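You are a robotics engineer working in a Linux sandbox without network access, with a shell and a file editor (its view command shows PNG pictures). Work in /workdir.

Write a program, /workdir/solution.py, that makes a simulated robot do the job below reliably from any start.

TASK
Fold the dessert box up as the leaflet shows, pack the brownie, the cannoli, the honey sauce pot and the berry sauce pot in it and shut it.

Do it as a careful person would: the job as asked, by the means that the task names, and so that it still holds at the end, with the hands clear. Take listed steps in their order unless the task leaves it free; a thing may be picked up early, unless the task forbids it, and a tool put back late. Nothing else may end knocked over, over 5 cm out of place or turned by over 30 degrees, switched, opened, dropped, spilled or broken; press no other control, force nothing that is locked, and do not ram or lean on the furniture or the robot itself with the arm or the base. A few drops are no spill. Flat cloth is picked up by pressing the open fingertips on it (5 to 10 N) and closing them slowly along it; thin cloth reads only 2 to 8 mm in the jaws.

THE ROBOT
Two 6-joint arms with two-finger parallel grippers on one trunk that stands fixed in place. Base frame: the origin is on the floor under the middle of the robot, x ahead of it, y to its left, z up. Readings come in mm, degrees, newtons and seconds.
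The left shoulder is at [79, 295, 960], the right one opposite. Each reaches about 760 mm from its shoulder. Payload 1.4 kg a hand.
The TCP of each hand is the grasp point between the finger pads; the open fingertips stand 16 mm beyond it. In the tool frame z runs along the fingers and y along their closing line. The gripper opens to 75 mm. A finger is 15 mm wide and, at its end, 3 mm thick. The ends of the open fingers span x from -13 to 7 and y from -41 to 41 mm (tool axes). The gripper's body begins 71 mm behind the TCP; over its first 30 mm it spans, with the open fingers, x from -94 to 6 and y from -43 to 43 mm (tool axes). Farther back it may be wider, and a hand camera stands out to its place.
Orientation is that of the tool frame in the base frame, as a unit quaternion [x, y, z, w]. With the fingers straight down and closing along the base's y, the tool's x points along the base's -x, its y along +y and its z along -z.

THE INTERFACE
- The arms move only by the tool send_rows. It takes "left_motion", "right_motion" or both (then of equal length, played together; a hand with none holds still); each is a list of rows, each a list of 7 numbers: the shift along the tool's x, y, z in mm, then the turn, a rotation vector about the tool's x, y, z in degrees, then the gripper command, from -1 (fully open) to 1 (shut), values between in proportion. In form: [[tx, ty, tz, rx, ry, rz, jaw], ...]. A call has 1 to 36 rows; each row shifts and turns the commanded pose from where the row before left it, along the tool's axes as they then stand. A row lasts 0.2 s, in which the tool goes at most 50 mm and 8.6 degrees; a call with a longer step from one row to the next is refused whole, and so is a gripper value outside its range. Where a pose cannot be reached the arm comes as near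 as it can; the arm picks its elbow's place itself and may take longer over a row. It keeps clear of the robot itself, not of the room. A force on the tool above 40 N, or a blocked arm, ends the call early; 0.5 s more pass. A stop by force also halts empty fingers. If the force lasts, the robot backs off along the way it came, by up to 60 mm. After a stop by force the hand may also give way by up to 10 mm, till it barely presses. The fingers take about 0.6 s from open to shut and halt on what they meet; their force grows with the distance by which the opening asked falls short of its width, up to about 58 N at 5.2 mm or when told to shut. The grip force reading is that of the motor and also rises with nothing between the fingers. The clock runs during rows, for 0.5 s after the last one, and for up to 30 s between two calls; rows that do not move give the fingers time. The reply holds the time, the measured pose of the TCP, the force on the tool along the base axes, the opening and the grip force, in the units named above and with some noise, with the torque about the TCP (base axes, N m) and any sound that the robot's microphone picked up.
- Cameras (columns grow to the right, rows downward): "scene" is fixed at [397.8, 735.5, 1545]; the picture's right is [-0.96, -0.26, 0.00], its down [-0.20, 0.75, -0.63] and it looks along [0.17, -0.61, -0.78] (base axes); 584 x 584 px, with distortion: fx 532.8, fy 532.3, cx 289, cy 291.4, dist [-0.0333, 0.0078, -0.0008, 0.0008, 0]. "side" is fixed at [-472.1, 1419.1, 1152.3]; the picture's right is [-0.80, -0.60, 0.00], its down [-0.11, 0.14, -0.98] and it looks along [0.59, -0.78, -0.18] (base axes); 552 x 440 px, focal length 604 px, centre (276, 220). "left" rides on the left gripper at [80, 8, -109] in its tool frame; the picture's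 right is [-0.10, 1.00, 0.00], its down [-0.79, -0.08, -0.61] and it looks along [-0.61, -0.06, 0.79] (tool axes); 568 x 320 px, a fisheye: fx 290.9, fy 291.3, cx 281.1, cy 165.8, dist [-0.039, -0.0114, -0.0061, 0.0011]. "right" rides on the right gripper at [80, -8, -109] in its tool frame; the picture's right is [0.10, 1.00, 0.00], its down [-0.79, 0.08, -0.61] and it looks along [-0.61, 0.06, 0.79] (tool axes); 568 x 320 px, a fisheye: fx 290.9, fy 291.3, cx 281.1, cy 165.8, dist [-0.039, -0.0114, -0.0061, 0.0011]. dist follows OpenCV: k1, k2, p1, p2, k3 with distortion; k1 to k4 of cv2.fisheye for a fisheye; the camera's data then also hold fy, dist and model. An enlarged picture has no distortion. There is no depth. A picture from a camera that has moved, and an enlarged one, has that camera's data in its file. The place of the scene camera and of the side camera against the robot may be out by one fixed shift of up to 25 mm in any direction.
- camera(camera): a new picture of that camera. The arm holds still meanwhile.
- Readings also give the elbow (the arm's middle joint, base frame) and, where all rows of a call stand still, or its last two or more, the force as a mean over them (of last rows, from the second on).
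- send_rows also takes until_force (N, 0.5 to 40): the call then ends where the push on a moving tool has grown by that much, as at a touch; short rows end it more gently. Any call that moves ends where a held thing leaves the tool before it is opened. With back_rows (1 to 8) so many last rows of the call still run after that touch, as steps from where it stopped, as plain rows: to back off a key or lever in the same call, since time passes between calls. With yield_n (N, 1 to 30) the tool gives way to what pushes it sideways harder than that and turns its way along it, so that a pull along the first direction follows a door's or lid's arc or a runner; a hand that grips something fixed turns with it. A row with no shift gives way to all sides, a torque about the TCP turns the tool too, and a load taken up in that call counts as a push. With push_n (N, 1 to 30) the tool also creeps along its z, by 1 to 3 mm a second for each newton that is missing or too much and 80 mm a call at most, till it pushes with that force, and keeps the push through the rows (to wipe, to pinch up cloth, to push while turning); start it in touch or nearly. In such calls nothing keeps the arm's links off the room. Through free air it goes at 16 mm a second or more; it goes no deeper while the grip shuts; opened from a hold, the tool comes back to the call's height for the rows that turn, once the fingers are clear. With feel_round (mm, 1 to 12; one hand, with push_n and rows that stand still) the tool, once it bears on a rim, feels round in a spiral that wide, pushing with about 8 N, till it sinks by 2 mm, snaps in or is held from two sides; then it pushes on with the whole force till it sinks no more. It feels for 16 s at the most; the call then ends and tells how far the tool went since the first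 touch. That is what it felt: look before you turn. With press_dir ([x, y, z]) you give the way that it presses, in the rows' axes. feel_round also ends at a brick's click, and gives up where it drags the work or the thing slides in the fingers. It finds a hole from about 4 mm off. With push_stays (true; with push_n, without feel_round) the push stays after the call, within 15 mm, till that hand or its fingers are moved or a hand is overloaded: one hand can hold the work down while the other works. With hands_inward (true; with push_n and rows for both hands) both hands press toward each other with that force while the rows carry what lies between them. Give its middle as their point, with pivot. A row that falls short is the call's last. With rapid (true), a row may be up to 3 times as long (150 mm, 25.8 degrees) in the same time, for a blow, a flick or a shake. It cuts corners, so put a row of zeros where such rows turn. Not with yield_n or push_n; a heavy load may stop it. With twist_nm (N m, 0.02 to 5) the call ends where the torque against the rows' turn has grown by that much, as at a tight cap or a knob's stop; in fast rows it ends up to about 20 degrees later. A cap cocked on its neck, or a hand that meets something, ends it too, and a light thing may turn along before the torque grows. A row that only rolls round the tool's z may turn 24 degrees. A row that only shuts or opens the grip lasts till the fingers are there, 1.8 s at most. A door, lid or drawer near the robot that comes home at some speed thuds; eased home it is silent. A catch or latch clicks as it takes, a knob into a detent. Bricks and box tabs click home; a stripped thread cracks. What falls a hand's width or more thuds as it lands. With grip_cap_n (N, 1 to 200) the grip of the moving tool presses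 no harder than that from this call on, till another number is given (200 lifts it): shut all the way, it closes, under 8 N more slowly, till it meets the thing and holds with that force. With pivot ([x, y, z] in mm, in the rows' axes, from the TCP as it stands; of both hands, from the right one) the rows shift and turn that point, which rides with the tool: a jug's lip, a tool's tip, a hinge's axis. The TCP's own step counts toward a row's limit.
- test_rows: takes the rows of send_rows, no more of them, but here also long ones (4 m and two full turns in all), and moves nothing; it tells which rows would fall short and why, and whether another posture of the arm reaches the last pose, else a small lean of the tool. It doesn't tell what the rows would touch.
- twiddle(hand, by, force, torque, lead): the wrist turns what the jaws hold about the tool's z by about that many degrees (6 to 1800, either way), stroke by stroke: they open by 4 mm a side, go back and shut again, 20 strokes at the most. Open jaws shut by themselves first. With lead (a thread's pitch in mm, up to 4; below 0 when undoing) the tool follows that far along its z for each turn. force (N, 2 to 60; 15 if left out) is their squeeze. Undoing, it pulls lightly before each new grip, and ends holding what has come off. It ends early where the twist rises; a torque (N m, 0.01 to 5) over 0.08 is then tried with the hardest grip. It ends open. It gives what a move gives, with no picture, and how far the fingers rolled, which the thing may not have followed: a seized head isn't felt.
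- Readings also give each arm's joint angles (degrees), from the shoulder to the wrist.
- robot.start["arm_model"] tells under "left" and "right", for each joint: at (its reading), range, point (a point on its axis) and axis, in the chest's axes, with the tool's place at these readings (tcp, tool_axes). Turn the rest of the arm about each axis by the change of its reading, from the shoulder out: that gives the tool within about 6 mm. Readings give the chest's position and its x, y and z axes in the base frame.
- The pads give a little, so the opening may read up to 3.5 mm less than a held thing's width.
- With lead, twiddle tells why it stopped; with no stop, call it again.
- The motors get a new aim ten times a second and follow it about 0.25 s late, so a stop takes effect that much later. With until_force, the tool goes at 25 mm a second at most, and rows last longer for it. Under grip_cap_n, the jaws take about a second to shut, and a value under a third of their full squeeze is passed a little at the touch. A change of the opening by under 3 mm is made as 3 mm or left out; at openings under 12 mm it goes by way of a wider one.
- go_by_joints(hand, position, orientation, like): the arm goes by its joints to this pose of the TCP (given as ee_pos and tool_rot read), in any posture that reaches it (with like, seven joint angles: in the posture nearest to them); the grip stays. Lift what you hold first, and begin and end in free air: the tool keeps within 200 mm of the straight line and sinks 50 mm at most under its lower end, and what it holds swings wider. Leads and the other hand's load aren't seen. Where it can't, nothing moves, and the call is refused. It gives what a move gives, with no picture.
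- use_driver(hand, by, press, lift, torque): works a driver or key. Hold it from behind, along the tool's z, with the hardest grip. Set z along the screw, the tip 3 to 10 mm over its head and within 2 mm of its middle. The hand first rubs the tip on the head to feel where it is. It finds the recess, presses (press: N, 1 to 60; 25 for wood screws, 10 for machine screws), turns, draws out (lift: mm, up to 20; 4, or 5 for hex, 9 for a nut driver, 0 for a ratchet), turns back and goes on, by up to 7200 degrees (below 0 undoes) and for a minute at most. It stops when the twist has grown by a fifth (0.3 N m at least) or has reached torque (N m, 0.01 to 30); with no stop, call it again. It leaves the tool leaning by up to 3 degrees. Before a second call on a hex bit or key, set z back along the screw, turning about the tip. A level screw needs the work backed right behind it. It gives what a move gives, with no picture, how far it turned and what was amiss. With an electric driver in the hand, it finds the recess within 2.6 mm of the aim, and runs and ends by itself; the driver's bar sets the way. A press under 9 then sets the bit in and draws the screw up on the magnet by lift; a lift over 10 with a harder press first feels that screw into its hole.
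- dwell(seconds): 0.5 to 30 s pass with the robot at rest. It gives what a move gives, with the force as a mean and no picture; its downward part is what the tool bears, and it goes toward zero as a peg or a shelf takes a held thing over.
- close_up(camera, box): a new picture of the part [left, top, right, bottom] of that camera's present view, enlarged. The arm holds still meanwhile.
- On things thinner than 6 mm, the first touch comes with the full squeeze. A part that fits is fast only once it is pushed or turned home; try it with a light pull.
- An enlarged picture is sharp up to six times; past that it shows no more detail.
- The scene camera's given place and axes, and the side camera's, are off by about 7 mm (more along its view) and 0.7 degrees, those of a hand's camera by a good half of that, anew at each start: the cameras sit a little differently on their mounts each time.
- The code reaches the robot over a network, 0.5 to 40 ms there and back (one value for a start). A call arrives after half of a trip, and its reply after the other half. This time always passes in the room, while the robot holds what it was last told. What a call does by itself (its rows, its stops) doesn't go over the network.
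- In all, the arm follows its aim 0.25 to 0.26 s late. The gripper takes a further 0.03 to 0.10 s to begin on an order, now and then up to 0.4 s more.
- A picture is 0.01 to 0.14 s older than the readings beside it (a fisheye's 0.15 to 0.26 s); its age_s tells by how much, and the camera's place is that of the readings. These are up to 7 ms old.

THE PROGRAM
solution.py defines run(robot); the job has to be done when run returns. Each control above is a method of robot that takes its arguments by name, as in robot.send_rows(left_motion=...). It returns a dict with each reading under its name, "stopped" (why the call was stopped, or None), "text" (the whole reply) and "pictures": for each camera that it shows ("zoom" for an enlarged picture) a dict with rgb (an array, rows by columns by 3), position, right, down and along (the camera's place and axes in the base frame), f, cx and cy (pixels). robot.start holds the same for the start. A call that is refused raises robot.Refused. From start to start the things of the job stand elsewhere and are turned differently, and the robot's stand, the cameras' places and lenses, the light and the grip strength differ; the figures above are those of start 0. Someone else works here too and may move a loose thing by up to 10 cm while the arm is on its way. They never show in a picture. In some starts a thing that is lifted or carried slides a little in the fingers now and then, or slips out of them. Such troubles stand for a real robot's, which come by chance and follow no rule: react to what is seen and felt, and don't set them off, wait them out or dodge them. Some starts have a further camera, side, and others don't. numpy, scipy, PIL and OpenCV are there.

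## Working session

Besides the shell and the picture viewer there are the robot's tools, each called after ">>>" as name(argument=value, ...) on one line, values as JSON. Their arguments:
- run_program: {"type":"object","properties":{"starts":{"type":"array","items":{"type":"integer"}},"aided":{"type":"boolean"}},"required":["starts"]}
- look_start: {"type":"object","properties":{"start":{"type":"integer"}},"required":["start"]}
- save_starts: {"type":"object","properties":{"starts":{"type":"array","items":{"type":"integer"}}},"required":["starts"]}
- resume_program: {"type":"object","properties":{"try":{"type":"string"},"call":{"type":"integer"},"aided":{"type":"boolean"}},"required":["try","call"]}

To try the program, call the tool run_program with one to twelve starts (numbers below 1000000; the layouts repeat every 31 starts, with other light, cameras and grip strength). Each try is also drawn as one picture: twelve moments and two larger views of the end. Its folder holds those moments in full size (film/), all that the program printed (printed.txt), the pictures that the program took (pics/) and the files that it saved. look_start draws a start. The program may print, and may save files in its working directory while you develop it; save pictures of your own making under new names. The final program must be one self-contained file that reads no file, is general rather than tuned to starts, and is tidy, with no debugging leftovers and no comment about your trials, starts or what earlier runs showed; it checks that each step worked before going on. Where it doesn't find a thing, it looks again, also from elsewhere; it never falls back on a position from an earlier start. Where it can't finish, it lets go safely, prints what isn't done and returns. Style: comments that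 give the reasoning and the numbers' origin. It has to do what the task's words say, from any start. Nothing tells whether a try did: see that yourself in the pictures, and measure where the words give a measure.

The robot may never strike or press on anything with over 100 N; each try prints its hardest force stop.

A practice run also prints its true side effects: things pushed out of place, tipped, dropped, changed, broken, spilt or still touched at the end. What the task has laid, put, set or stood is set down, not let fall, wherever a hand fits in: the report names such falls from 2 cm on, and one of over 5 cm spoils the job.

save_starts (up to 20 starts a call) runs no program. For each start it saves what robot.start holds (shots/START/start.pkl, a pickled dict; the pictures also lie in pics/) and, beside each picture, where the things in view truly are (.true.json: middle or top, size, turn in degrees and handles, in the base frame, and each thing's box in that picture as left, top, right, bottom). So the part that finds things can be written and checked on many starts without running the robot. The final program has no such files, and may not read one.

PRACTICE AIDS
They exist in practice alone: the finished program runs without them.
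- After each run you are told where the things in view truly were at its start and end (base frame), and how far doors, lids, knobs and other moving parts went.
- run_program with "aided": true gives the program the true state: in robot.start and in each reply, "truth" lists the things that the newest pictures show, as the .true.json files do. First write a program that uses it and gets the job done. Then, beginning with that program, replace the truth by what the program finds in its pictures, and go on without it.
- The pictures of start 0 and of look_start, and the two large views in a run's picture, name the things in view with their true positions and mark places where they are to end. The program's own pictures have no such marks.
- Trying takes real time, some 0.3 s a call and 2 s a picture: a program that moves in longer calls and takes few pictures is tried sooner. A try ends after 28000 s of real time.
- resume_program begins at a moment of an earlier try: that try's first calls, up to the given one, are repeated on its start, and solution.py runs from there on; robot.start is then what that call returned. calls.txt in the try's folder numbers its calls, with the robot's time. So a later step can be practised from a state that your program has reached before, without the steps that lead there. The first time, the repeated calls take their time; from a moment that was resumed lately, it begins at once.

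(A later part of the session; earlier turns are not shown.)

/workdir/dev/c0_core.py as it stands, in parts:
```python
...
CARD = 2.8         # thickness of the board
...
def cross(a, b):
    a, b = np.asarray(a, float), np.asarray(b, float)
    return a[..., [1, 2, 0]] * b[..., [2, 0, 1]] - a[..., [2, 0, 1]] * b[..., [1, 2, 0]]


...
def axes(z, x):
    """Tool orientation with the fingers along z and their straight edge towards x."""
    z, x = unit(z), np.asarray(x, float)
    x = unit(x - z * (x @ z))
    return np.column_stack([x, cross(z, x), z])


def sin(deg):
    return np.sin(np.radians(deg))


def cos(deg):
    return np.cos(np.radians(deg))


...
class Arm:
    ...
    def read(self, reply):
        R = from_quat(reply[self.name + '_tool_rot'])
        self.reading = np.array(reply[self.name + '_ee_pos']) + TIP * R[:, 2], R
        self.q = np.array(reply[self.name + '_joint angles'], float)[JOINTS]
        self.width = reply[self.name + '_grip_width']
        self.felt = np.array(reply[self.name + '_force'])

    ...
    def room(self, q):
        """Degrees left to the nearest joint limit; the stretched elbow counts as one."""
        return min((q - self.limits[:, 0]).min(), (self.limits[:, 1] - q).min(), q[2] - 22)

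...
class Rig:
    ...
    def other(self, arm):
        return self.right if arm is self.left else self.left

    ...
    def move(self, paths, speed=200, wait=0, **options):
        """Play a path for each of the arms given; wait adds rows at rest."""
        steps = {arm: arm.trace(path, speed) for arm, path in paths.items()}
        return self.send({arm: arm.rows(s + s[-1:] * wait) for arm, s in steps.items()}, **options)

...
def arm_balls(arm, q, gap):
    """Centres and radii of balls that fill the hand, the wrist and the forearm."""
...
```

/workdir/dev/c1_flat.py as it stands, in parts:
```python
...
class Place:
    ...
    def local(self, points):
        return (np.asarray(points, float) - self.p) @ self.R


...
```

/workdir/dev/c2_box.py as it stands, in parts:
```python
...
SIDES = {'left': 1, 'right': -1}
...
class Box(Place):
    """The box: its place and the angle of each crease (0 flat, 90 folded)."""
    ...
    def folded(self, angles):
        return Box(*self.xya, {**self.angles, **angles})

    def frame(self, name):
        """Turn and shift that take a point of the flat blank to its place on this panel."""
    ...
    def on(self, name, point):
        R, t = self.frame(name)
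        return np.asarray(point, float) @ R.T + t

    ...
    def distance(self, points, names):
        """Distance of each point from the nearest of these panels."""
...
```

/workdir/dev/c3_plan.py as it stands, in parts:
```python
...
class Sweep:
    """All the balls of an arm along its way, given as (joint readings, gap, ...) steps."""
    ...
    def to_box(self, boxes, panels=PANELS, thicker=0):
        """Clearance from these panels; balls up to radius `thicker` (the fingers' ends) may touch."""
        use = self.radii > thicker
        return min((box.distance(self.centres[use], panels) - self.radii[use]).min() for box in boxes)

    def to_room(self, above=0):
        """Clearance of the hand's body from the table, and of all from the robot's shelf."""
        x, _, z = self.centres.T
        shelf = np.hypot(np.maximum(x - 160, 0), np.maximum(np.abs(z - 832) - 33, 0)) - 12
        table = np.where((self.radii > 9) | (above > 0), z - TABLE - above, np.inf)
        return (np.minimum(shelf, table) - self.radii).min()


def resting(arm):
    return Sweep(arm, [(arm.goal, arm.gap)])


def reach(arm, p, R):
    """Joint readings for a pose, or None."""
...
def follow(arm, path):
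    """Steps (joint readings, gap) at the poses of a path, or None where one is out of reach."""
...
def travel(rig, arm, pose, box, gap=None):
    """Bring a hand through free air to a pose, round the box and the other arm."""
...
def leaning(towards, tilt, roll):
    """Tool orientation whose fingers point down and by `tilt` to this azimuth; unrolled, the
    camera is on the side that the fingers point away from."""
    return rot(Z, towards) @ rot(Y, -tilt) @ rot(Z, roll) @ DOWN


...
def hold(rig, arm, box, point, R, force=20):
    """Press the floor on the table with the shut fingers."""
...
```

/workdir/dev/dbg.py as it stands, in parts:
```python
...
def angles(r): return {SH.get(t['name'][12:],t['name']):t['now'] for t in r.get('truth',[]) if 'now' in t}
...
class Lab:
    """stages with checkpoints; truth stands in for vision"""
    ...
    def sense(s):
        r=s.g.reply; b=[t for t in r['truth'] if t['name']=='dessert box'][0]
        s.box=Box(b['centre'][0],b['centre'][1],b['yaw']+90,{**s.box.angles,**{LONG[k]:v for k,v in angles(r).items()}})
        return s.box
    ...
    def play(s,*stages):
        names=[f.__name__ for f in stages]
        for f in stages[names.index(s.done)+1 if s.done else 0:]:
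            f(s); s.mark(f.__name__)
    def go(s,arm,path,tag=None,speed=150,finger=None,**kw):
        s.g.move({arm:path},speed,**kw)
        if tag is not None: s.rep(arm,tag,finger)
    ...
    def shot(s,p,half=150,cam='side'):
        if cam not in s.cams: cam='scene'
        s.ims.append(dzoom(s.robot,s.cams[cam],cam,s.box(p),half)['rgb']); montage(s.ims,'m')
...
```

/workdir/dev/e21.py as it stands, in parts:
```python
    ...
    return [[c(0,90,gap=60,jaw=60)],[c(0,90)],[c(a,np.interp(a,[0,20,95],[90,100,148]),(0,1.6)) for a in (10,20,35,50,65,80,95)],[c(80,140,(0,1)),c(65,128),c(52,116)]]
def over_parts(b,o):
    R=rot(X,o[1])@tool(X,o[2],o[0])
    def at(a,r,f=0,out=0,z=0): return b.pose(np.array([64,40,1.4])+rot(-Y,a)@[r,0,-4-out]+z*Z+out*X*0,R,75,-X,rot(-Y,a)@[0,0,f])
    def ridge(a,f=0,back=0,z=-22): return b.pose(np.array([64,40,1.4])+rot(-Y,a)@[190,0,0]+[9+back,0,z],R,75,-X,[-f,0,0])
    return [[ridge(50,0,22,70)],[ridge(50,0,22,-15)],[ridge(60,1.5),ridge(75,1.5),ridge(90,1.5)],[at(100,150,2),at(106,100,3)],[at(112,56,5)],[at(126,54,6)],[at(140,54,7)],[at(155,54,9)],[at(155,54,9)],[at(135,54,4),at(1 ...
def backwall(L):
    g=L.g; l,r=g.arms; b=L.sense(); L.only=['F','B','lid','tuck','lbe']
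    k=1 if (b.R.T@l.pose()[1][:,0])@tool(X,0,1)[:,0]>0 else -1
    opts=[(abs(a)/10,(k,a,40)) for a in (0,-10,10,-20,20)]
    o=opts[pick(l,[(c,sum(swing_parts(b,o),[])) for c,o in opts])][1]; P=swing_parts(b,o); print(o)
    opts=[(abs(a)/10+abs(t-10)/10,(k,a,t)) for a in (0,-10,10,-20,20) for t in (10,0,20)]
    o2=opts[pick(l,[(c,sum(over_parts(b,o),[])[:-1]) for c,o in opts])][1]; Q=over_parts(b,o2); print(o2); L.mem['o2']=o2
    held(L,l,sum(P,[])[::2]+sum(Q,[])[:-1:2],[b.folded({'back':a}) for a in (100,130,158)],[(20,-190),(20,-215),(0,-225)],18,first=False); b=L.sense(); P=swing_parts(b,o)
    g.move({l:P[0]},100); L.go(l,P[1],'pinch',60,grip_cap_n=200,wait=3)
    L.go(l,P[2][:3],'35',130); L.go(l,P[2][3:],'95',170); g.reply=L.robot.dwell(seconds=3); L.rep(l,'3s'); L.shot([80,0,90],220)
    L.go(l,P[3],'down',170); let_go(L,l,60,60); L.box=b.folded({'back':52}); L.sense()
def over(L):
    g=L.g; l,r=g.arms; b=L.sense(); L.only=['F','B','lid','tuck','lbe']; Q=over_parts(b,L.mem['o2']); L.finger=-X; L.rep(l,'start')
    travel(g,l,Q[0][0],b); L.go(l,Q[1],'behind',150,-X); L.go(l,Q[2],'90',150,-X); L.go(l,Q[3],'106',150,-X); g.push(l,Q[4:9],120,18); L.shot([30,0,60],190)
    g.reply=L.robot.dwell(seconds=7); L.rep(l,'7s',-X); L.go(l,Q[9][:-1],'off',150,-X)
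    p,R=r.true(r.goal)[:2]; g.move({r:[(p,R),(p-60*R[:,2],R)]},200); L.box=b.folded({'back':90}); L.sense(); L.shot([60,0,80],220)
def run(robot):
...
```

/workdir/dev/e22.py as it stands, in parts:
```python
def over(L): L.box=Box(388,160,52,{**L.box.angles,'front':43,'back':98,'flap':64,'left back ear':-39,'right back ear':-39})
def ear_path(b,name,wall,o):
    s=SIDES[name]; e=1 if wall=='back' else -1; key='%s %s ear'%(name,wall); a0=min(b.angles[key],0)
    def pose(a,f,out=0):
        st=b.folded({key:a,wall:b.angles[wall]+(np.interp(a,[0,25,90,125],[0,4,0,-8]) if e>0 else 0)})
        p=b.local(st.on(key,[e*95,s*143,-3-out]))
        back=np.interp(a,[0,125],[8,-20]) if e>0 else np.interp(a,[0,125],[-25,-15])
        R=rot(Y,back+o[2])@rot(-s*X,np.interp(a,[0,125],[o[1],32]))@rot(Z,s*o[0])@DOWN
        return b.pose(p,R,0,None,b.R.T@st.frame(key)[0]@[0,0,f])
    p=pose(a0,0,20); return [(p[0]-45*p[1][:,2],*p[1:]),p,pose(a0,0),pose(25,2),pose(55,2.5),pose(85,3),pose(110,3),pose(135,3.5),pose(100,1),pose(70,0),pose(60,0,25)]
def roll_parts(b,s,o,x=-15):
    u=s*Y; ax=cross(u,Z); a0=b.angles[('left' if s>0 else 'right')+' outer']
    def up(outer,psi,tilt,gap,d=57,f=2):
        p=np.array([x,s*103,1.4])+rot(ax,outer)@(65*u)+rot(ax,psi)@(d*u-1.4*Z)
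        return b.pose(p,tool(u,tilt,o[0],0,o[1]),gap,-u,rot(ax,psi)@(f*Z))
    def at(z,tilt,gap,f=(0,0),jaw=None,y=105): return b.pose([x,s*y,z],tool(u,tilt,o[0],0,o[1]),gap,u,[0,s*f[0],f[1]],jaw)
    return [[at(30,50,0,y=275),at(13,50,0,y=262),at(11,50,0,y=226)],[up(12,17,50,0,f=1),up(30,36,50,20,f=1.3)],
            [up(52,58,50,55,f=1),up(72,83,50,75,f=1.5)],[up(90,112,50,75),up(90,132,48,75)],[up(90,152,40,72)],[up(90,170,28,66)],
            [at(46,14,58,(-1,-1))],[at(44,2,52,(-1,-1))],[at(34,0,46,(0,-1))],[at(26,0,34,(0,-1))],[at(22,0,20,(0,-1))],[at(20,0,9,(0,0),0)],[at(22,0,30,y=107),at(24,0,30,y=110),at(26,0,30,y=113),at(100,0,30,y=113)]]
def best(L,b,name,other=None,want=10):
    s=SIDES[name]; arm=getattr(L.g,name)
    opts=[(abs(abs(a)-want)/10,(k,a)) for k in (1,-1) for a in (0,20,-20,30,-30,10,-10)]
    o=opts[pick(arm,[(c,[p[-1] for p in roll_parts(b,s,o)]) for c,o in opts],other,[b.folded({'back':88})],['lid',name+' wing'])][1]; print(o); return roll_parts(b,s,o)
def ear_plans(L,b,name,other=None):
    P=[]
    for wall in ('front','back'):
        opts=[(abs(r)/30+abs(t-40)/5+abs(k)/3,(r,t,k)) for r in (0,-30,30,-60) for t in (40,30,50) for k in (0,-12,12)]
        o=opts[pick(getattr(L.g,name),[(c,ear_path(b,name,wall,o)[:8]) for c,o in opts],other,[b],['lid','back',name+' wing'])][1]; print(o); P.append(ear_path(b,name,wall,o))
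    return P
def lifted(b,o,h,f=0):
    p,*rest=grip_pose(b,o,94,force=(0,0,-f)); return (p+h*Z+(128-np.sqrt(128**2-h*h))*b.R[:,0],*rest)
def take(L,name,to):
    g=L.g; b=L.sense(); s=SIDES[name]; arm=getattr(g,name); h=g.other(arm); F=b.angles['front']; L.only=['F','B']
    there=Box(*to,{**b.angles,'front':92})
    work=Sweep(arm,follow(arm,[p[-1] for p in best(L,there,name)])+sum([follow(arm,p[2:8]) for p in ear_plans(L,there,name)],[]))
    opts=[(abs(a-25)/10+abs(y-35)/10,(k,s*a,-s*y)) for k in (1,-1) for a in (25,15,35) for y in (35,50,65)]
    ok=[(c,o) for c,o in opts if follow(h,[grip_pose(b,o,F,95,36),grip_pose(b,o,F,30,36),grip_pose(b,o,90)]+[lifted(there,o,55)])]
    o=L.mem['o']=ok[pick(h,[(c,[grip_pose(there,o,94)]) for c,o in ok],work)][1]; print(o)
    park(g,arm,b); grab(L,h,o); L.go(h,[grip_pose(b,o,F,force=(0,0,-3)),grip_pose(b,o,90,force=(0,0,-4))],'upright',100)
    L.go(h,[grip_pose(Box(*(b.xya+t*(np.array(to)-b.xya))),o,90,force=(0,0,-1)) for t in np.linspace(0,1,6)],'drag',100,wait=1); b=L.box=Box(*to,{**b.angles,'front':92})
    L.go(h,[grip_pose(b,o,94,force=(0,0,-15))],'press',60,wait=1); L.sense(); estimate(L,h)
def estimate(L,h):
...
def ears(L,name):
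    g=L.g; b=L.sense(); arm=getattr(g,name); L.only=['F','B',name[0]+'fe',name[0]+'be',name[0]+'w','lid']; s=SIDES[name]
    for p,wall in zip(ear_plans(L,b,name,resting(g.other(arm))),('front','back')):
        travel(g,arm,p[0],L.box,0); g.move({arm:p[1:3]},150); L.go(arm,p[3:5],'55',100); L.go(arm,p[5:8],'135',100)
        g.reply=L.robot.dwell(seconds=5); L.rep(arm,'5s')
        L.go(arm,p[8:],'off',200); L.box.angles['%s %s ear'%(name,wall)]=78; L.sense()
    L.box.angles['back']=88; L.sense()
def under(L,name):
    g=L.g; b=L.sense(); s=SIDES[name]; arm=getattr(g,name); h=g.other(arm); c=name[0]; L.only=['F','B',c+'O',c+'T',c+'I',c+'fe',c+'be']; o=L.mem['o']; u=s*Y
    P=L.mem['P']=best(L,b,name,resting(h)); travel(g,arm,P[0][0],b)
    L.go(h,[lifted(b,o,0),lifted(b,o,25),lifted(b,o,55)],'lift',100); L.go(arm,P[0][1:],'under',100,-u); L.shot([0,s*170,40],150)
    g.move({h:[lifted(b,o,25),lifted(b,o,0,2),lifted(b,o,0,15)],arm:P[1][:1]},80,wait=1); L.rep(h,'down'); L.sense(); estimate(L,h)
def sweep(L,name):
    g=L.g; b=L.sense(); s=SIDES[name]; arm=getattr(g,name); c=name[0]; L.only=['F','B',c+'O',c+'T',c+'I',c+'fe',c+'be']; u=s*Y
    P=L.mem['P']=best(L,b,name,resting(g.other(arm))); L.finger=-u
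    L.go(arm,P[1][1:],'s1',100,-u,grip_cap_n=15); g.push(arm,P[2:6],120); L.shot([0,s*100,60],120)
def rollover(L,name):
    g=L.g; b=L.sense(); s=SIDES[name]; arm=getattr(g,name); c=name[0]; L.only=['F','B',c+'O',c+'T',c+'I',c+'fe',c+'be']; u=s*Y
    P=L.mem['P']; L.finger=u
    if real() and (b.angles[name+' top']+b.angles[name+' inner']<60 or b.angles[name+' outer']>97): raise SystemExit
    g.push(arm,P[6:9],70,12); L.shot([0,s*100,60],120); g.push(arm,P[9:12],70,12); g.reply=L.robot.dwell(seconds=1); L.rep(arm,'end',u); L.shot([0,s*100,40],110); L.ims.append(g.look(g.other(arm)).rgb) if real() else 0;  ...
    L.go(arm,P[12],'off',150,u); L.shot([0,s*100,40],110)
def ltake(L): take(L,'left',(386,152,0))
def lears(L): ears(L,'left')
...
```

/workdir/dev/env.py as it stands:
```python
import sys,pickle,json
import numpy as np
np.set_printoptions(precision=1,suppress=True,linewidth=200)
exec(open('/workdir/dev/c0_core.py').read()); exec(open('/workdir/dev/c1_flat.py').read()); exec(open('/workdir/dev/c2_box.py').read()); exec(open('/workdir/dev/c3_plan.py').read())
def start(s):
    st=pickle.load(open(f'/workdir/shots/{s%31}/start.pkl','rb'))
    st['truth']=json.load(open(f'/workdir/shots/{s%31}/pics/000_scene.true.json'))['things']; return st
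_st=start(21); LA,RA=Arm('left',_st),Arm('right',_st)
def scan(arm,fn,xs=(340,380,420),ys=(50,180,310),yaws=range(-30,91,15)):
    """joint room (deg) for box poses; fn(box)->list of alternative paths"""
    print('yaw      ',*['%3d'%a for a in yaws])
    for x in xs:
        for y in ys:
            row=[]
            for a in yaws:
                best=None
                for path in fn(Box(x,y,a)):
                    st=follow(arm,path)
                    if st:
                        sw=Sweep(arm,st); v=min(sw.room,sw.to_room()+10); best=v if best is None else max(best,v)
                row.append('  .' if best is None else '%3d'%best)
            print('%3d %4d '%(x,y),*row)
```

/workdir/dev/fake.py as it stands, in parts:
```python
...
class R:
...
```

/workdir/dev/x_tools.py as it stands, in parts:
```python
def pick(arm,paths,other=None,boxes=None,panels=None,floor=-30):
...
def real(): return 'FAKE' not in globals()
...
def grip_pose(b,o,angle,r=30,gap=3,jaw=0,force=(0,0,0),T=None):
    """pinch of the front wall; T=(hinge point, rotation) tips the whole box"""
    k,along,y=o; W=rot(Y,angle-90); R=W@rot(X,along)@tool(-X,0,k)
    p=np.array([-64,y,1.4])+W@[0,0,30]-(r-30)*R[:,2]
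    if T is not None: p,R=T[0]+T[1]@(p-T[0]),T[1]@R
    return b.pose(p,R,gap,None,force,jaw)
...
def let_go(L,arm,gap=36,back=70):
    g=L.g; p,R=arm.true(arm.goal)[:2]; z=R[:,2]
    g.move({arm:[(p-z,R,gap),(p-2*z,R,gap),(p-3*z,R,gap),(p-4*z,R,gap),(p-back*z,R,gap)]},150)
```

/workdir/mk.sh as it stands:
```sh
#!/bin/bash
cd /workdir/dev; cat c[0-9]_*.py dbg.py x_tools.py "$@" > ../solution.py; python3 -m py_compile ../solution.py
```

>>> resume_program(try="040_start21", call=65, aided=true)

```text
start 21: the program ran to its end; ended at 203 s after 44 calls; force stops 0; side effects: dessert box front is still touched; picture: runs/041_start21/film.png
truly, at the start (base frame, mm): dessert box middle [386.0, 152.0, 741.0], turned -87.0 degrees; brownie middle [471.0, -182.0, 762.0], turned -103.0 degrees; dessert box inside top [390.0, 152.0, 743.0], turned -87.0 degrees; cannoli middle [546.0, -178.0, 763.0], turned -91.0 degrees; honey sauce pot middle [399.0, -141.0, 762.0], turned -95.0 degrees; berry sauce pot middle [329.0, -190.0, 762.0], turned -95.0 degrees; dessert box front wall middle [290.0, 147.0, 741.0], turned to 0.0 degrees (shut 90.0, open 0.0); dessert box right front ear middle [297.0, 19.0, 741.0], turned to -0.0 degrees (shut 90.0, open 0.0); dessert box right outer wall middle [392.0, 16.0, 741.0], turned to 0.0 degrees (shut 90.0, open 0.0); dessert box left front ear middle [284.0, 276.0, 741.0], turned to -0.0 degrees (shut 90.0, open 0.0); dessert box left outer wall middle [379.0, 288.0, 741.0], turned to 0.0 degrees (shut 90.0, open 0.0); dessert box right wall top middle [394.0, -20.0, 741.0], turned to 0.0 degrees (shut 90.0, open 0.0); dessert box back wall middle [482.0, 157.0, 741.0], turned to -0.0 degrees (shut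 90.0, open 0.0); dessert box left wall top middle [378.0, 324.0, 741.0], turned to 0.0 degrees (shut 90.0, open 0.0); dessert box right inner wall middle [396.0, -55.0, 741.0], turned to 0.0 degrees (shut 90.0, open 0.0); dessert box right back ear middle [487.0, 28.0, 741.0], turned to 0.0 degrees (shut 90.0, open 0.0)
truly, at the end (base frame, mm): dessert box middle [403.0, 126.0, 742.0], turned -97.0 degrees; brownie middle [465.0, -199.0, 762.0], turned -96.0 degrees; dessert box inside top [407.0, 125.0, 743.0], turned -97.0 degrees; cannoli middle [539.0, -186.0, 763.0], turned -84.0 degrees; berry sauce pot middle [325.0, -222.0, 762.0], turned -88.0 degrees; dessert box front wall middle [343.0, 133.0, 774.0], turned to 94.9 degrees (shut 90.0, open 0.0); dessert box right front ear middle [326.0, 6.0, 773.0], turned to -0.0 degrees (shut 90.0, open 0.0); dessert box left lid wing middle [479.0, 222.0, 872.0], turned to 56.2 degrees (shut 90.0, open 0.0); dessert box left front ear middle [366.0, 259.0, 772.0], turned to 14.8 degrees (shut 90.0, open 0.0); dessert box right outer wall middle [386.0, -9.0, 742.0], turned to 0.5 degrees (shut 90.0, open 0.0); dessert box left inner wall middle [428.0, 314.0, 774.0], turned to 1.3 degrees (shut 90.0, open 0.0); dessert box left outer wall middle [421.0, 260.0, 742.0], turned to 0.8 degrees (shut 90.0, open 0.0); dessert box left wall top middle [425.0, 295.0, 745.0], turned to 53.4 degrees (shut 90.0, open 0.0); dessert box right wall top middle [381.0, -45.0, 742.0], turned to 0.0 degrees (shut 90.0, open 0.0); dessert box left back ear middle [504.0, 236.0, 770.0], turned to -37.5 degrees (shut 90.0, open 0.0); dessert box back wall middle [471.0, 117.0, 774.0], turned to 82.0 degrees (shut 90.0, open 0.0)
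truly, parts that move: dessert box front wall turns from 90 (shut) to 0 (open) degrees: 0 at the start, 0 to 95 on the way, 94.9 at the end; dessert box right front ear turns from 90 (shut) to 0 (open) degrees: -0 at the start, -0 to -0 on the way, -0 at the end; dessert box right outer wall turns from 90 (shut) to 0 (open) degrees: 0 at the start, -1.5 to 1.3 on the way, 0.5 at the end; dessert box left front ear turns from 90 (shut) to 0 (open) degrees: -0 at the start, -0 to 31.9 on the way, 14.8 at the end; dessert box left outer wall turns from 90 (shut) to 0 (open) degrees: 0 at the start, -0.4 to 1.4 on the way, 0.8 at the end; dessert box right wall top turns from 90 (shut) to 0 (open) degrees: 0 at the start, -0.3 to 0.7 on the way, 0 at the end; dessert box back wall turns from 90 (shut) to 0 (open) degrees: -0 at the start, -0 to 161.5 on the way, 82 at the end; dessert box left wall top turns from 90 (shut) to 0 (open) degrees: 0 at the start, 0 to 92 on the way, 53.4 at the end
9 lfe=30 lw=42
168 135 l [19. 97. 41.] F [ 5.  4. -2.] w 0.0 box(400,143,742,y-4,t0) B=87 F=94 lbe=-39 lfe=14 lw=123
174 5s l [19. 97. 41.] F [ 5.  4. -2.] w 0.0 B=83 F=94 lbe=-39 lfe=14 lw=123
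175 off l [ 14. 169.  28.] F [-4. -2.  2.] w 0.0 F=94 lbe=-39 lfe=14 lw=55
## lears: call 84 t 175.1 box(400,143,742,y-4,t0) F=94 lbe=-39 lfe=14 lw=55
pick -1.1100983715787152 4 [53. 22. 24.  1.]
(1, -30)
180 lift r [-48. -48.  84.] F [-1.  1. -2.] w 2.2 box(407,146,772,y-4,t22) B=92 F=72 lfe=14
182 under l [-20. 223.  12.] F [ 2.  6. -3.] w 0.0 box(407,145,773,y-4,t22) B=92 F=72 lbe=-38 lfe=14
184 down r [-60. -46.  30.] F [ 1.  0. 20.] w 2.2 box(405,143,742,y-5,t0) B=93 F=93 lI=14 lO=1 lT=21 lfe=13
  est [402.1 147. ] -4.0 93 z 29.8 true [405. 143.  -5.]
## lunder: call 89 t 184.0 box(405,143,742,y-5,t0) B=93 F=93 lI=14 lO=1 lT=21 lfe=13 rbe=-33
pick -1.1096961414621767 4 [56. 22. 29.  1.]
(1, -30)
185 s1 l [-12. 207.  66.] F [-1. -0. -4.] w 20.2 B=93 F=93 lI=7 lO=1 lT=36 lbe=-37 lfe=13
186   push [-16. 130. 120.] w75 e [-0. -1.  0.] f [ 0. -1.  0.] F=93 lI=14 lO=1 lT=70 lbe=-37 lfe=13
188   push [  2. 101. 101.] w75 e [17. 39. -4.] f [-0. -1. -1.] box(405,143,741,y-5,t0) F=93 lI=13 lO=1 lT=88 lbe=-37 lfe=13
189   push [14. 88. 92.] w73 e [29. 39.  2.] f [  2. -10.  -5.] box(409,134,741,y-8,t0) F=94 lI=13 lO=1 lT=88 lbe=-37 lfe=13
190   push [16. 78. 78.] w67 e [32. 33.  5.] f [  2. -16.  -7.] box(406,125,741,y-9,t0) F=94 lI=13 lO=1 lT=88 lbe=-37 lfe=13
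## lsweep: call 96 t 190.8 box(406,124,741,y-9,t0) F=95 lI=12 lO=1 lT=89 lbe=-37 lfe=13 lw=62
192   push [ -3. 158.  57.] w60 e [24. 34.  8.] f [ 0. -1. -1.] box(405,125,742,y-8,t0) F=95 lI=12 lO=1 lT=90 lbe=-37 lfe=13
193   push [ -6. 157.  56.] w54 e [22. 34.  9.] f [-1. -6. -2.] box(404,125,742,y-8,t0) F=95 lI=12 lO=1 lT=90 lbe=-37 lfe=13
194   push [ -5. 156.  55.] w48 e [23. 34. 18.] f [-3. -9. -2.] box(404,125,741,y-8,t0) F=95 lI=12 lT=90 lbe=-37 lfe=13
196   push [ -8. 160.  42.] w35 e [20. 38. 14.] f [ 0.  0. -1.] F=95 lI=11 lT=91 lbe=-37 lfe=14
197   push [ -7. 162.  39.] w25 e [20. 37. 16.] f [-0. -5. -4.] F=95 lI=11 lT=91 lbe=-37 lfe=14
198   push [ -6. 162.  36.] w17 e [21. 36. 15.] f [  0. -10.  -7.] F=95 lI=10 lT=92 lbe=-37 lfe=14
200 end l [ -6. 162.  36.] F [-1. 14. 15.] w 16.9 F=95 lI=10 lT=92 lbe=-37 lfe=14
202 off l [-17. 136. 107.] F [ 0.  1. -3.] w 30.1 box(403,126,742,y-7,t0) F=95 lI=1 lT=53 lbe=-38 lfe=15
## lroll: call 109 t 203.0 box(403,126,742,y-7,t0) F=95 lI=1 lT=53 lbe=-38 lfe=15 lw=56
```

```bash
cd /workdir; head -32 runs/041_start21/printed.txt
```

```text
pick 19.0 2 [64. 25. 99. 23.]
(1, -20)
pick 12.525243486127977 30 [21. 17. 99. 21.]
(-60, 30, 0)
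pick -4.778045606792281 19 [39. 47. 99.  0.]
(30, 40, -12)
pick 17.5 7 [113.  66.  27.  99.]
(1, 35, -50)
140 pinch r [-86. -49.  20.] F [-4.  1.  2.] w 2.2 box(389,161,742,y51,t0) B=97 F=43
142 upright r [-43. -50.  28.] F [-8.  2.  4.] w 2.2 box(404,178,742,y51,t0) B=95 F=84
  !! 145.2 the right forearm leant on something, up to 7 N
145 drag r [-79.  23.  35.] F [ 6. -1. -0.] w 2.2 box(383,162,746,y2,t2) B=96 F=90
147 press r [-63. -40.  31.] F [-4. -3. 15.] w 2.2 box(382,162,741,y1,t0) B=94 F=94
  est [384.2 163.6] 1.6 94 z 30.8 true [382. 162.   1.]
## ltake: call 72 t 146.7 box(382,162,741,y1,t0) B=94 F=94 lid=1 rbe=-39 rw=1 tuck=66
pick 4.178941952882155 30 [20.  8. 36. 32.]
(-60, 30, 0)
pick -5.249395081021611 27 [ 8. 62. 47. -3.]
(-60, 40, 0)
153 55 l [-36. 128.  25.] F [-7.  3.  1.] w 0.0 box(391,155,742,y-2,t0) B=93 F=94 lbe=-39 lfe=31
155 135 l [-27. 110.  28.] F [ 3. 15.  6.] w 0.0 box(401,144,742,y-4,t0) B=93 F=94 lbe=-39 lfe=32
160 5s l [-27. 110.  28.] F [ 3. 15.  6.] w 0.0 B=93 F=94 lbe=-39 lfe=32
161 off l [-38. 150.  32.] F [ 4.  1. -3.] w 0.0 B=93 F=94 lfe=32
167 55 l [-18. 144.  26.] F [ 6.  6. -1.] w 0.0 box(397,147,742,y-2,t0) F=94 lbe=-39 lfe=30 lw=42
168 135 l [19. 97. 41.] F [ 5.  4. -2.] w 0.0 box(400,143,742,y-4,t0) B=87 F=94 lbe=-39 lfe=14 lw=123
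174 5s l [19. 97. 41.] F [ 5.  4. -2.] w 0.0 B=83 F=94 lbe=-39 lfe=14 lw=123
175 off l [ 14. 169.  28.] F [-4. -2.  2.] w 0.0 F=94 lbe=-39 lfe=14 lw=55
## lears: call 84 t 175.1 box(400,143,742,y-4,t0) F=94 lbe=-39 lfe=14 lw=55
pick -1.1100983715787152 4 [53. 22. 24.  1.]
(1, -30)
180 lift r [-48. -48.  84.] F [-1.  1. -2.] w 2.2 box(407,146,772,y-4,t22) B=92 F=72 lfe=14
182 under l [-20. 223.  12.] F [ 2.  6. -3.] w 0.0 box(407,145,773,y-4,t22) B=92 F=72 lbe=-38 lfe=14
```

View /workdir/runs/041_start21/m.png

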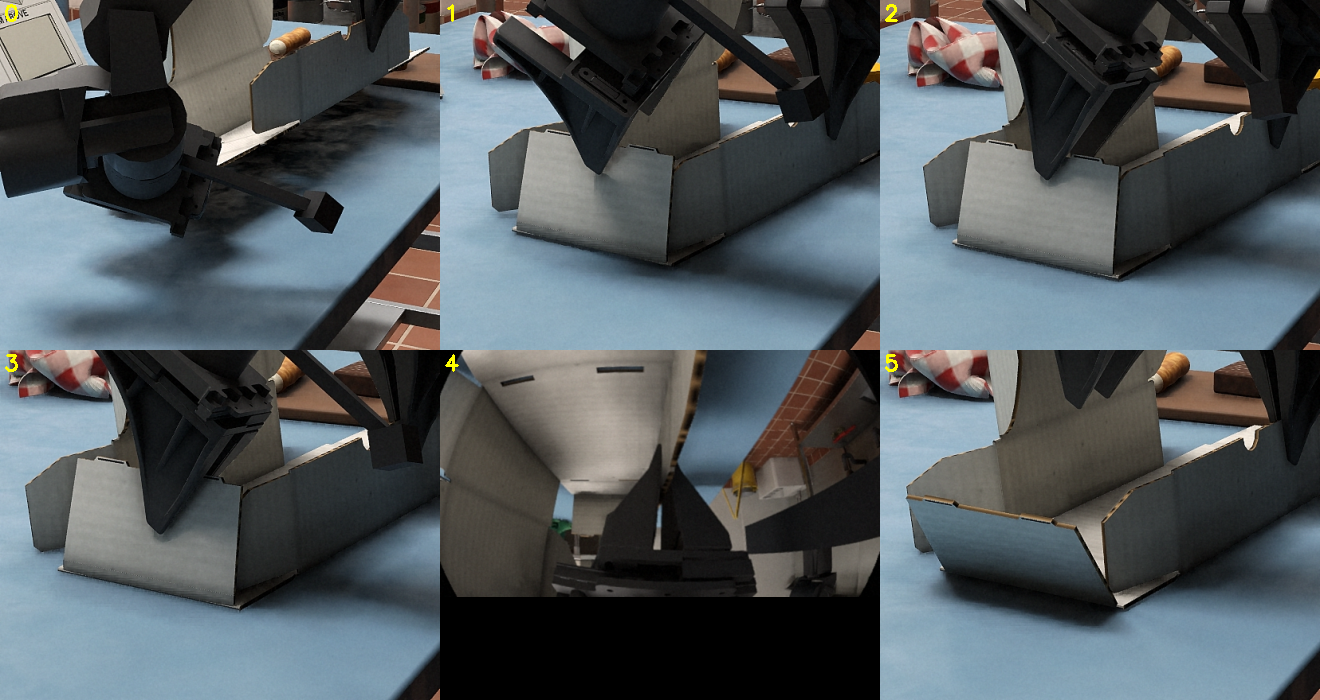

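```bash
cd /workdir
cat > /tmp/t2.py <<'E'
exec(open('/workdir/dev/env.py').read()); exec(open('/workdir/dev/x_tools.py').read())
import time
def path(b,name,o,a0=-20):
    s=SIDES[name]; key=name+' back ear'; az0,az1,tilt,r0,r1=o; out=[]
    for a in (a0-20,0,30,60,90,135):
        p=b.local(b.folded({key:a}).on(key,[90,s*143,-3])); t=np.clip(a/110,0,1)
        out.append(b.pose(p,leaning(s*(az0+t*(az1-az0)),tilt,s*(r0+t*(r1-r0))),0))
    return out
for xya in ((386,152,0),(430,300,-10),(350,50,0)):
  b=Box(*xya).folded({'front':85,'back':88,'flap':66})
  for name,arm in (('left',LA),('right',RA)):
    res=[]
    for o in product((-100,-80),(-60,-40,-20),(40,50),(90,60,30,0,-30),(60,30,0,-30)):
        st=follow(arm,path(b,name,o))
        if not st: continue
        sw=Sweep(arm,st); c=sw.to_box([b],['lid','back','front',name+' wing','flap'],4)
        res.append((round(min(c,sw.room,sw.to_room())),o,round(c),round(sw.room),round(sw.to_room())))
    res.sort(reverse=True); print(xya,name,len(res)); [print('   ',r) for r in res[:4]]
E
time python3 /tmp/t2.py
```

```text
(386, 152, 0) left 168
    (21, (-80, -20, 50, 90, 30), 21, 22, 33)
    (20, (-80, -20, 50, 90, 60), 20, 21, 47)
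    (20, (-80, -20, 50, 60, 60), 20, 21, 50)
    (10, (-80, -20, 50, 60, 30), 10, 22, 33)
(386, 152, 0) right 240
    (21, (-80, -20, 50, 90, 30), 21, 47, 33)
    (20, (-80, -20, 50, 90, 60), 20, 38, 47)
    (20, (-80, -20, 50, 60, 60), 20, 38, 50)
    (20, (-100, -20, 50, 90, 60), 20, 29, 47)
(430, 300, -10) left 0
(430, 300, -10) right 136
    (21, (-80, -20, 50, 90, 30), 21, 27, 33)
    (20, (-80, -20, 50, 90, 60), 20, 21, 47)
    (20, (-80, -20, 50, 60, 60), 20, 21, 50)
    (10, (-80, -20, 50, 60, 30), 10, 27, 33)
(350, 50, 0) left 216
    (17, (-80, -20, 50, 90, 30), 21, 17, 21)
    (17, (-100, -20, 50, 90, 60), 20, 17, 24)
    (16, (-80, -20, 50, 90, 60), 20, 16, 23)
    (16, (-80, -20, 50, 60, 60), 20, 16, 22)
(350, 50, 0) right 240
    (21, (-80, -20, 50, 90, 30), 21, 27, 21)
    (20, (-80, -20, 50, 90, 60), 20, 24, 23)
    (20, (-80, -20, 50, 60, 60), 20, 25, 22)
    (20, (-100, -20, 50, 90, 60), 20, 25, 24)
real	0m10.615s
user	0m10.376s
sys	0m0.131s
```

```bash
cd /workdir
cat > /tmp/t3.py <<'E'
exec(open('/workdir/dev/env.py').read()); exec(open('/workdir/dev/x_tools.py').read())
RA.errors=pickle.load(open('/workdir/dev/cal21.pkl','rb'))['right']
A={'front':88,'back':96,'flap':66}
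for t in np.linspace(0,1,6):
    b=Box(*(np.array([392,165,51])*(1-t)+t*np.array([386,152,0]))).folded(A); p=grip_pose(b,(1,35,-50),90); q=reach(RA,p[0],p[1]); c,r=arm_balls(RA,q,3)
    print(t,q,[(n,int(np.argmin(b.distance(c,[n])-r))-len(r),round((b.distance(c,[n])-r).min())) for n in('lid','flap','right wing','right front ear')],b.local(c[-8:]).round().tolist()[:4])
E
python3 /tmp/t3.py
```

```text
0.0 [  41.8   67.6   43.2   73.4   54.1 -102.1] [('lid', -7, 46), ('flap', -7, 18), ('right wing', -7, 45), ('right front ear', -26, 16)] [[-64.0, -118.0, 206.0], [-29.0, -124.0, 202.0], [-53.0, -107.0, 279.0], [-57.0, -131.0, 280.0]]
0.2 [ 42.9  56.4  64.9  55.   53.5 -88.4] [('lid', -7, 44), ('flap', -7, 13), ('right wing', -7, 45), ('right front ear', -26, 16)] [[-64.0, -118.0, 206.0], [-29.0, -117.0, 207.0], [-66.0, -106.0, 280.0], [-65.0, -130.0, 280.0]]
0.4 [ 44.4  48.9  79.5  39.8  54.6 -74.1] [('lid', -7, 45), ('flap', -7, 9), ('right wing', -7, 47), ('right front ear', -26, 16)] [[-64.0, -118.0, 206.0], [-30.0, -110.0, 212.0], [-79.0, -109.0, 279.0], [-73.0, -132.0, 279.0]]
0.6000000000000001 [ 46.6  43.4  90.3  26.7  57.5 -59.8] [('lid', -7, 48), ('flap', -7, 8), ('right wing', -7, 50), ('right front ear', -26, 16)] [[-64.0, -118.0, 206.0], [-33.0, -104.0, 216.0], [-89.0, -117.0, 277.0], [-79.0, -138.0, 277.0]]
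0.8 [ 49.2  39.6  98.1  16.1  62.  -46. ] [('lid', -7, 54), ('flap', -7, 8), ('right wing', -7, 56), ('right front ear', -26, 16)] [[-64.0, -118.0, 206.0], [-39.0, -98.0, 220.0], [-95.0, -127.0, 274.0], [-80.0, -146.0, 274.0]]
1.0 [ 52.2  37.2 103.2   8.1  67.9 -33. ] [('lid', -7, 61), ('flap', -7, 10), ('right wing', -7, 63), ('right front ear', -26, 16)] [[-64.0, -118.0, 206.0], [-45.0, -94.0, 223.0], [-96.0, -139.0, 271.0], [-77.0, -154.0, 271.0]]
```

```bash
cd /workdir; cat > /tmp/t4.py <<'E'
exec(open('/workdir/dev/env.py').read()); exec(open('/workdir/dev/x_tools.py').read())
def wing_pose(b,name,o,wing,back,gap=3,jaw=0,out=0,f=0):
    s=SIDES[name]; k,gam=o; R,t=b.folded({'back':back,name+' wing':wing}).frame(name+' wing'); R=b.R.T@R
    a=np.array([cos(gam),s*sin(gam),0]); p=b.local(b.folded({'back':back,name+' wing':wing}).on(name+' wing',[195,s*126,1.4]+out*a))
    return b.pose(p,R@axes(-a,k*cross(Z,a)*s),gap,None,[-f,0,0],jaw)
for xya in ((386,175,0),(386,175,-25),(386,175,25),(430,300,-10),(350,50,0)):
  b=Box(*xya)
  for name,arm in (('left',LA),('right',RA)):
    row=[]
    for k in (1,-1):
      for gam in (0,20,40,60,80):
        v=[]
        for w in (0,-30,-45):
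            q=reach(arm,*wing_pose(b,name,(k,gam),w,88)[:2]); v.append('.' if q is None else '%d'%arm.room(q))
        row.append('%8s'%'/'.join(v))
    print(xya,name[0],*row)
E
python3 /tmp/t4.py
```

```text
(386, 175, 0) l   22/4/.   20/./.   12/./.    ././.    ././. 22/16/14   20/./.   13/./.    ././.    ././.
(386, 175, 0) r    ././.    4/./.   44/./.   37/./.   23/./.    ././.    ././.    ././.    ././.    ././.
(386, 175, -25) l   13/./.    3/./.    ././.    ././.    ././.   11/1/.    ././.    ././.    ././.    ././.
(386, 175, -25) r    ././. 38/26/16 69/49/29 46/33/27  19/17/6   ././10   ././17   ./1/22   ././26    ././6
(386, 175, 25) l 27/26/11  35/15/0   37/0/.   24/./.    ././. 13/26/24 23/20/11  34/10/.   29/./.   13/./.
(386, 175, 25) r    ././.    ././.    ././.    ././.    ././.    ././.    ././.    ././.    ././.    ././.
(430, 300, -10) l    9/./.    ././.    ././.    ././.    ././.    0/./.    ././.    ././.    ././.    ././.
(430, 300, -10) r    ././.    ././.    ././.   52/./.  45/12/.    ././.    ././.    ././.    ././.    ././.
(350, 50, 0) l  22/22/7  30/12/.   35/./.   24/./.    ././. 15/21/18  24/13/1   33/0/.   29/./.   12/./.
(350, 50, 0) r 14/15/16  31/14/5   46/8/.   30/./.   10/./.  1/16/12   8/14/.   13/7/.   14/./.    ././.
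```

```bash
cd /workdir; python3 - <<'E'
a=open('/workdir/dev/e21.py').read(); s=open('/workdir/dev/e22.py').read()
over=a[a.index('def over_parts'):a.index('def backwall')]+a[a.index('def over(L)'):a.index('def run')]
over=over.replace("[at(112,56,5)],[at(126,54,6)],[at(140,54,7)],[at(155,54,9)],[at(155,54,9)]","[at(115,56,3)],[at(128,54,4)],[at(140,54,6)],[at(151,54,9)],[at(151,54,9)]").replace("120,18)","120,12)").replace("L.shot([30,0,60],190)","pass").replace("; L.shot([60,0,80],220)","")
head='''def backwall(L):
    L.box=Box(390,163,51,{**L.box.angles,'front':43,'back':44,'flap':62}); L.mem['o2']=(1,-20,0); l,r=L.g.arms; hold(L.g,r,L.box,np.array([20,-190,CARD]),leaning(-30,40,0))
'''
ear='''def ear_path(b,name,wall,o):
    s=SIDES[name]; e=1 if wall=='back' else -1; key='%s %s ear'%(name,wall); a0=min(b.angles[key],0); az0,az1,tilt,r0,r1=o
    def pose(a,f,out=0):
        st=b.folded({key:a,wall:min(b.angles[wall],90) if a>0 else b.angles[wall]}); t=np.clip(a/110,0,1)
        p=b.local(st.on(key,[e*90,s*143,-3-out]))
        return b.pose(p,leaning(s*(az0+t*(az1-az0)),tilt,s*(r0+t*(r1-r0))),0,None,b.R.T@st.frame(key)[0]@[0,0,f])
    p=pose(a0,0,20); return [(p[0]-55*p[1][:,2],*p[1:]),p,pose(a0,0),pose(25,2),pose(55,2.5),pose(85,3),pose(110,3),pose(135,3.5),pose(100,1),pose(70,0),pose(60,0,25)]
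def ear_plans(L,b,name,other=None):
    P=[]
    for wall,opts in (('front',[(abs(r)/30+abs(t-35)/5+abs(z+80)/10,(-45,z,t,r,r+d)) for r in (0,30,-30,60) for d in (30,0) for t in (35,45) for z in (-80,-60)]),
                      ('back',[(0,(z,-20,50,r0,r1)) for z in (-80,-100) for r0,r1 in((90,30),(90,60),(60,60))])):
        o=opts[pick(getattr(L.g,name),[(c,ear_path(b,name,wall,o)[:8]) for c,o in opts],other,[b],['lid','back','flap',name+' wing'])][1]; print(o); P.append(ear_path(b,name,wall,o))
    return P
def wing_pose(b,name,o,wing,back,gap=3,jaw=0,out=0,f=0):
    s=SIDES[name]; k,gam=o; st=b.folded({'back':back,name+' wing':wing}); R=b.R.T@st.frame(name+' wing')[0]
    a=np.array([cos(gam),s*sin(gam),0]); p=b.local(st.on(name+' wing',[195,s*126,1.4]+out*a))
    return b.pose(p,R@axes(-a,k*cross(Z,a)*s),gap,None,[-f,0,0],jaw)
def wing(L,name):
    g=L.g; b=L.sense(); arm=getattr(g,name); c=name[0]; L.only=['F','B','lid',c+'w',c+'be']; B=b.angles['back']
    def parts(o): w=lambda *a,**k: wing_pose(b,name,o,*a,**k); return [[w(0,B,60,60,65)],[w(0,B,60,60)],[w(0,B)],[w(-40,88)],[w(-18,94,f=1.5)]]
    opts=[(abs(m-40)/10,(k,m)) for k in (1,-1) for m in (40,20,60,0)]
    o=opts[pick(arm,[(c,[p[-1] for p in parts(o)]) for c,o in opts],resting(g.other(arm)))][1]; P=parts(o); print(o)
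    travel(g,arm,P[0][0],b); g.move({arm:P[1]},130); L.go(arm,P[2],'pinch',60,grip_cap_n=200,wait=3); L.go(arm,P[3],'twist',120,wait=12); L.go(arm,P[4],'fwd',100,wait=2)
    let_go(L,arm,40,65); L.box=b.folded({'back':90,name+' wing':-18}); L.sense()
'''
roll=s[s.index('def roll_parts'):s.index('def ear_plans')]
rest=s[s.index('def lifted'):s.index('def ltake')]
rest=rest.replace("grip_pose(b,o,94,force=(0,0,-15))","grip_pose(b,o,85,force=(0,0,-20))").replace("grip_pose(b,o,94,force=(0,0,-f))","grip_pose(b,o,91,force=(0,0,-f))").replace("lifted(b,o,0,15)","lifted(b,o,0,20)").replace("'front':92","'front':85")
rest=rest.replace("for c,o in ok],work)]","for c,o in ok],work,[there],['flap','lid'])]").replace("grip_pose(there,o,94)","grip_pose(there,o,91)")
tail='''def rtake(L): take(L,'right',(390,175,-25))
def rears(L): ears(L,'right')
def rwing(L): wing(L,'right')
def runder(L): under(L,'right')
def rsweep(L): sweep(L,'right')
def rroll(L): rollover(L,'right')
def run(robot):
    Lab(robot).play(backwall,over,rtake,rears,rwing,runder,rsweep,rroll)
'''
rest=rest.replace("L.box.angles['back']=88; L.sense()","L.box.angles['back']=80; L.sense()\n    if real() and min(L.box.angles[name+' front ear'],L.box.angles[name+' back ear'])<55: raise SystemExit")
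open('/workdir/dev/e23.py','w').write(head+over+ear+roll+rest+tail)
E
./mk.sh e23.py; python3 dev/fake.py 21 v 2>&1 | grep -v '^[0-9]' | tail -30
```

```text
pick -2.1302806325686277 2 [-1. -0. 99.  3.]
(1, -20)
pick -38.0 0 [103. -38.  99.  19.]
Traceback (most recent call last):
  File "/workdir/dev/fake.py", line 37, in <module>
    os.chdir('/tmp'); r=R(); ns['run'](r); print('fake ok',s,round(r.r['time_s']),'s',r.n,'calls')
                             ~~~~~~~~~^^^
  File "solution.py", line 980, in run
    Lab(robot).play(backwall,over,rtake,rears,rwing,runder,rsweep,rroll)
    ~~~~~~~~~~~~~~~^^^^^^^^^^^^^^^^^^^^^^^^^^^^^^^^^^^^^^^^^^^^^^^^^^^^^
  File "solution.py", line 825, in play
    f(s); s.mark(f.__name__)
    ~^^^
  File "solution.py", line 973, in rtake
    def rtake(L): take(L,'right',(390,175,-25))
                  ~~~~^^^^^^^^^^^^^^^^^^^^^^^^^
  File "solution.py", line 940, in take
    work=Sweep(arm,follow(arm,[p[-1] for p in best(L,there,name)])+sum([follow(arm,p[2:8]) for p in ear_plans(L,there,name)],[]))
                                                                                                    ~~~~~~~~~^^^^^^^^^^^^^^
  File "solution.py", line 909, in ear_plans
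    o=opts[pick(getattr(L.g,name),[(c,ear_path(b,name,wall,o)[:8]) for c,o in opts],other,[b],['lid','back','flap',name+' wing'])][1]; print(o); P.append(ear_path(b,name,wall,o))
           ~~~~^^^^^^^^^^^^^^^^^^^^^^^^^^^^^^^^^^^^^^^^^^^^^^^^^^^^^^^^^^^^^^^^^^^^^^^^^^^^^^^^^^^^^^^^^^^^^^^^^^^^^^^^^^^^^^^^^^
  File "solution.py", line 858, in pick
    print('pick',*best); assert best[1] is not None and best[0]>floor,'unreachable'
                                ^^^^^^^^^^^^^^^^^^^^^^^^^^^^^^^^^^^^^
AssertionError: unreachable
```

```bash
cd /workdir; cat > /tmp/t5.py <<'E'
exec(open('/workdir/dev/env.py').read()); exec(open('/workdir/dev/x_tools.py').read()); exec(open('/workdir/dev/e23.py').read())
def sc(arm,paths):
    best=-99
    for p in paths:
        st=follow(arm,p)
        if st: sw=Sweep(arm,st); best=max(best,min(sw.room,sw.to_room()+5))
    return best
for name,arm,h in (('right',RA,LA),('left',LA,RA)):
  s=SIDES[name]
  for y in ((60,175,330) if s<0 else (0,100,180)):
    for x in (370,410,450):
      row=[]
      for yaw in s*np.array([0,12,24,36]):
        b=Box(x,y,yaw).folded({'front':85,'back':88,'flap':66})
        fe=sc(arm,[[ear_path(b,name,'front',(z0,z,35,r,r))[i] for i in (0,1,4,7)] for r in (0,40) for z0,z in((-45,-80),(-70,-80))])
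        be=sc(arm,[[ear_path(b,name,'back',(-80,-20,50,r0,r1))[i] for i in (1,4,7)] for r0,r1 in((90,30),(60,60))])
        w=sc(arm,[[wing_pose(b,name,(k,m),a,88) for a in (0,-35)] for k in(1,-1) for m in (0,20,40,60)])
        ro=sc(arm,[[roll_parts(b,s,(1*s,a))[i][0] for i in (0,3,7,11)] for a in (-20,-30)]+[[roll_parts(b,s,(k,a))[i][0] for i in (0,3,7,11)] for k,a in ((1,-20),(-1,-20))])
        ho=sc(h,[[grip_pose(b,(k,s*35,-s*55),90),lifted(b,(k,s*35,-s*55),55)] for k in(1,-1)])
        row.append('%3d: %3d %3d %3d %3d %3d |'%(yaw,fe,be,w,ro,ho))
      print(name[0],x,'%3d'%y,*row)
E
time python3 /tmp/t5.py
```

```text
r 370  60   0:  23  36   9   9  36 | -12: -21  24  19  20  38 | -24: -28   1  37  -4  37 | -36: -28 -20  42 -23  24 |
r 410  60   0:  31  42 -99 -99  45 | -12:  13  33  11   9  35 | -24: -21  25  30  10  31 | -36: -28  19  49 -23  17 |
r 450  60   0:  44  41 -99 -99  50 | -12:  32  38 -99 -99  35 | -24:   0  33  22  10  24 | -36: -21  29  43   4   7 |
r 370 175   0:  36  38 -99 -99  38 | -12: -21  31  26 -99  36 | -24: -28   1  44  -4  25 | -36: -28 -20  56 -23  15 |
r 410 175   0:  47  38 -99 -99  38 | -12:  13  38  11 -99  32 | -24: -21  36  36 -99  20 | -36: -28  16  54 -23   8 |
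r 450 175   0:  55  38 -99 -99  38 | -12:  51  38 -99 -99  27 | -24:   0  38  28 -99  13 | -36: -21  22  49 -99 -99 |
r 370 330   0:  22  32 -99 -99  24 | -12: -21  21 -99 -99  15 | -24: -28 -99  39 -99   7 | -36: -28 -99  51 -99 -99 |
r 410 330   0: -99  16 -99 -99  21 | -12:   3  14 -99 -99  11 | -24: -28 -99  34 -99   0 | -36: -28 -99  49 -99 -99 |
r 450 330   0: -99 -99 -99 -99  18 | -12: -99   9 -99 -99   5 | -24: -99 -99   1 -99 -99 | -36: -99 -99  46 -99 -99 |
l 370   0   0:  19  30  16  31  41 |  12: -21  20  20 -28  49 |  24: -28   1  29 -99  37 |  36: -28 -20  38 -99  28 |
l 410   0   0:  28  38   8  35  51 |  12:  13  29  14   4  46 |  24: -21  19  24 -28  36 |  36: -28  13  41 -99  20 |
l 450   0   0:  42  39 -99  35  56 |  12:  27  39   4  36  43 |  24:   0  28  17 -16  28 |  36: -21  21  37 -99  10 |
l 370 100   0:  19  20  18  35  57 |  12: -21  16  21 -28  58 |  24: -28   1  27 -28  45 |  36: -28 -99  32 -99  31 |
l 410 100   0:  28  29  10  36  62 |  12:  13  24  19   4  52 |  24: -21  17  23 -28  38 |  36: -28   6  29 -29  21 |
l 450 100   0:  44  34   7  35  58 |  12:  25  34  13  35  45 |  24:   0  26  18 -16  29 |  36: -21  15  25 -28   9 |
l 370 180   0:  13  18  18  23  65 |  12: -21  12  23 -28  56 |  24: -28   1  19 -28  43 |  36: -99 -20  30 -38  26 |
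l 410 180   0:  26  24  10  32  60 |  12:  13  21  17   4  49 |  24: -21  16  19 -28  34 |  36: -28  10  27 -29  15 |
l 450 180   0:  45  10 -99  32  48 |  12:  30  31   8  36  37 |  24:   0  26  19 -16  16 |  36: -21  18  22 -28 -99 |
real	0m11.453s
user	0m11.463s
sys	0m0.076s
```

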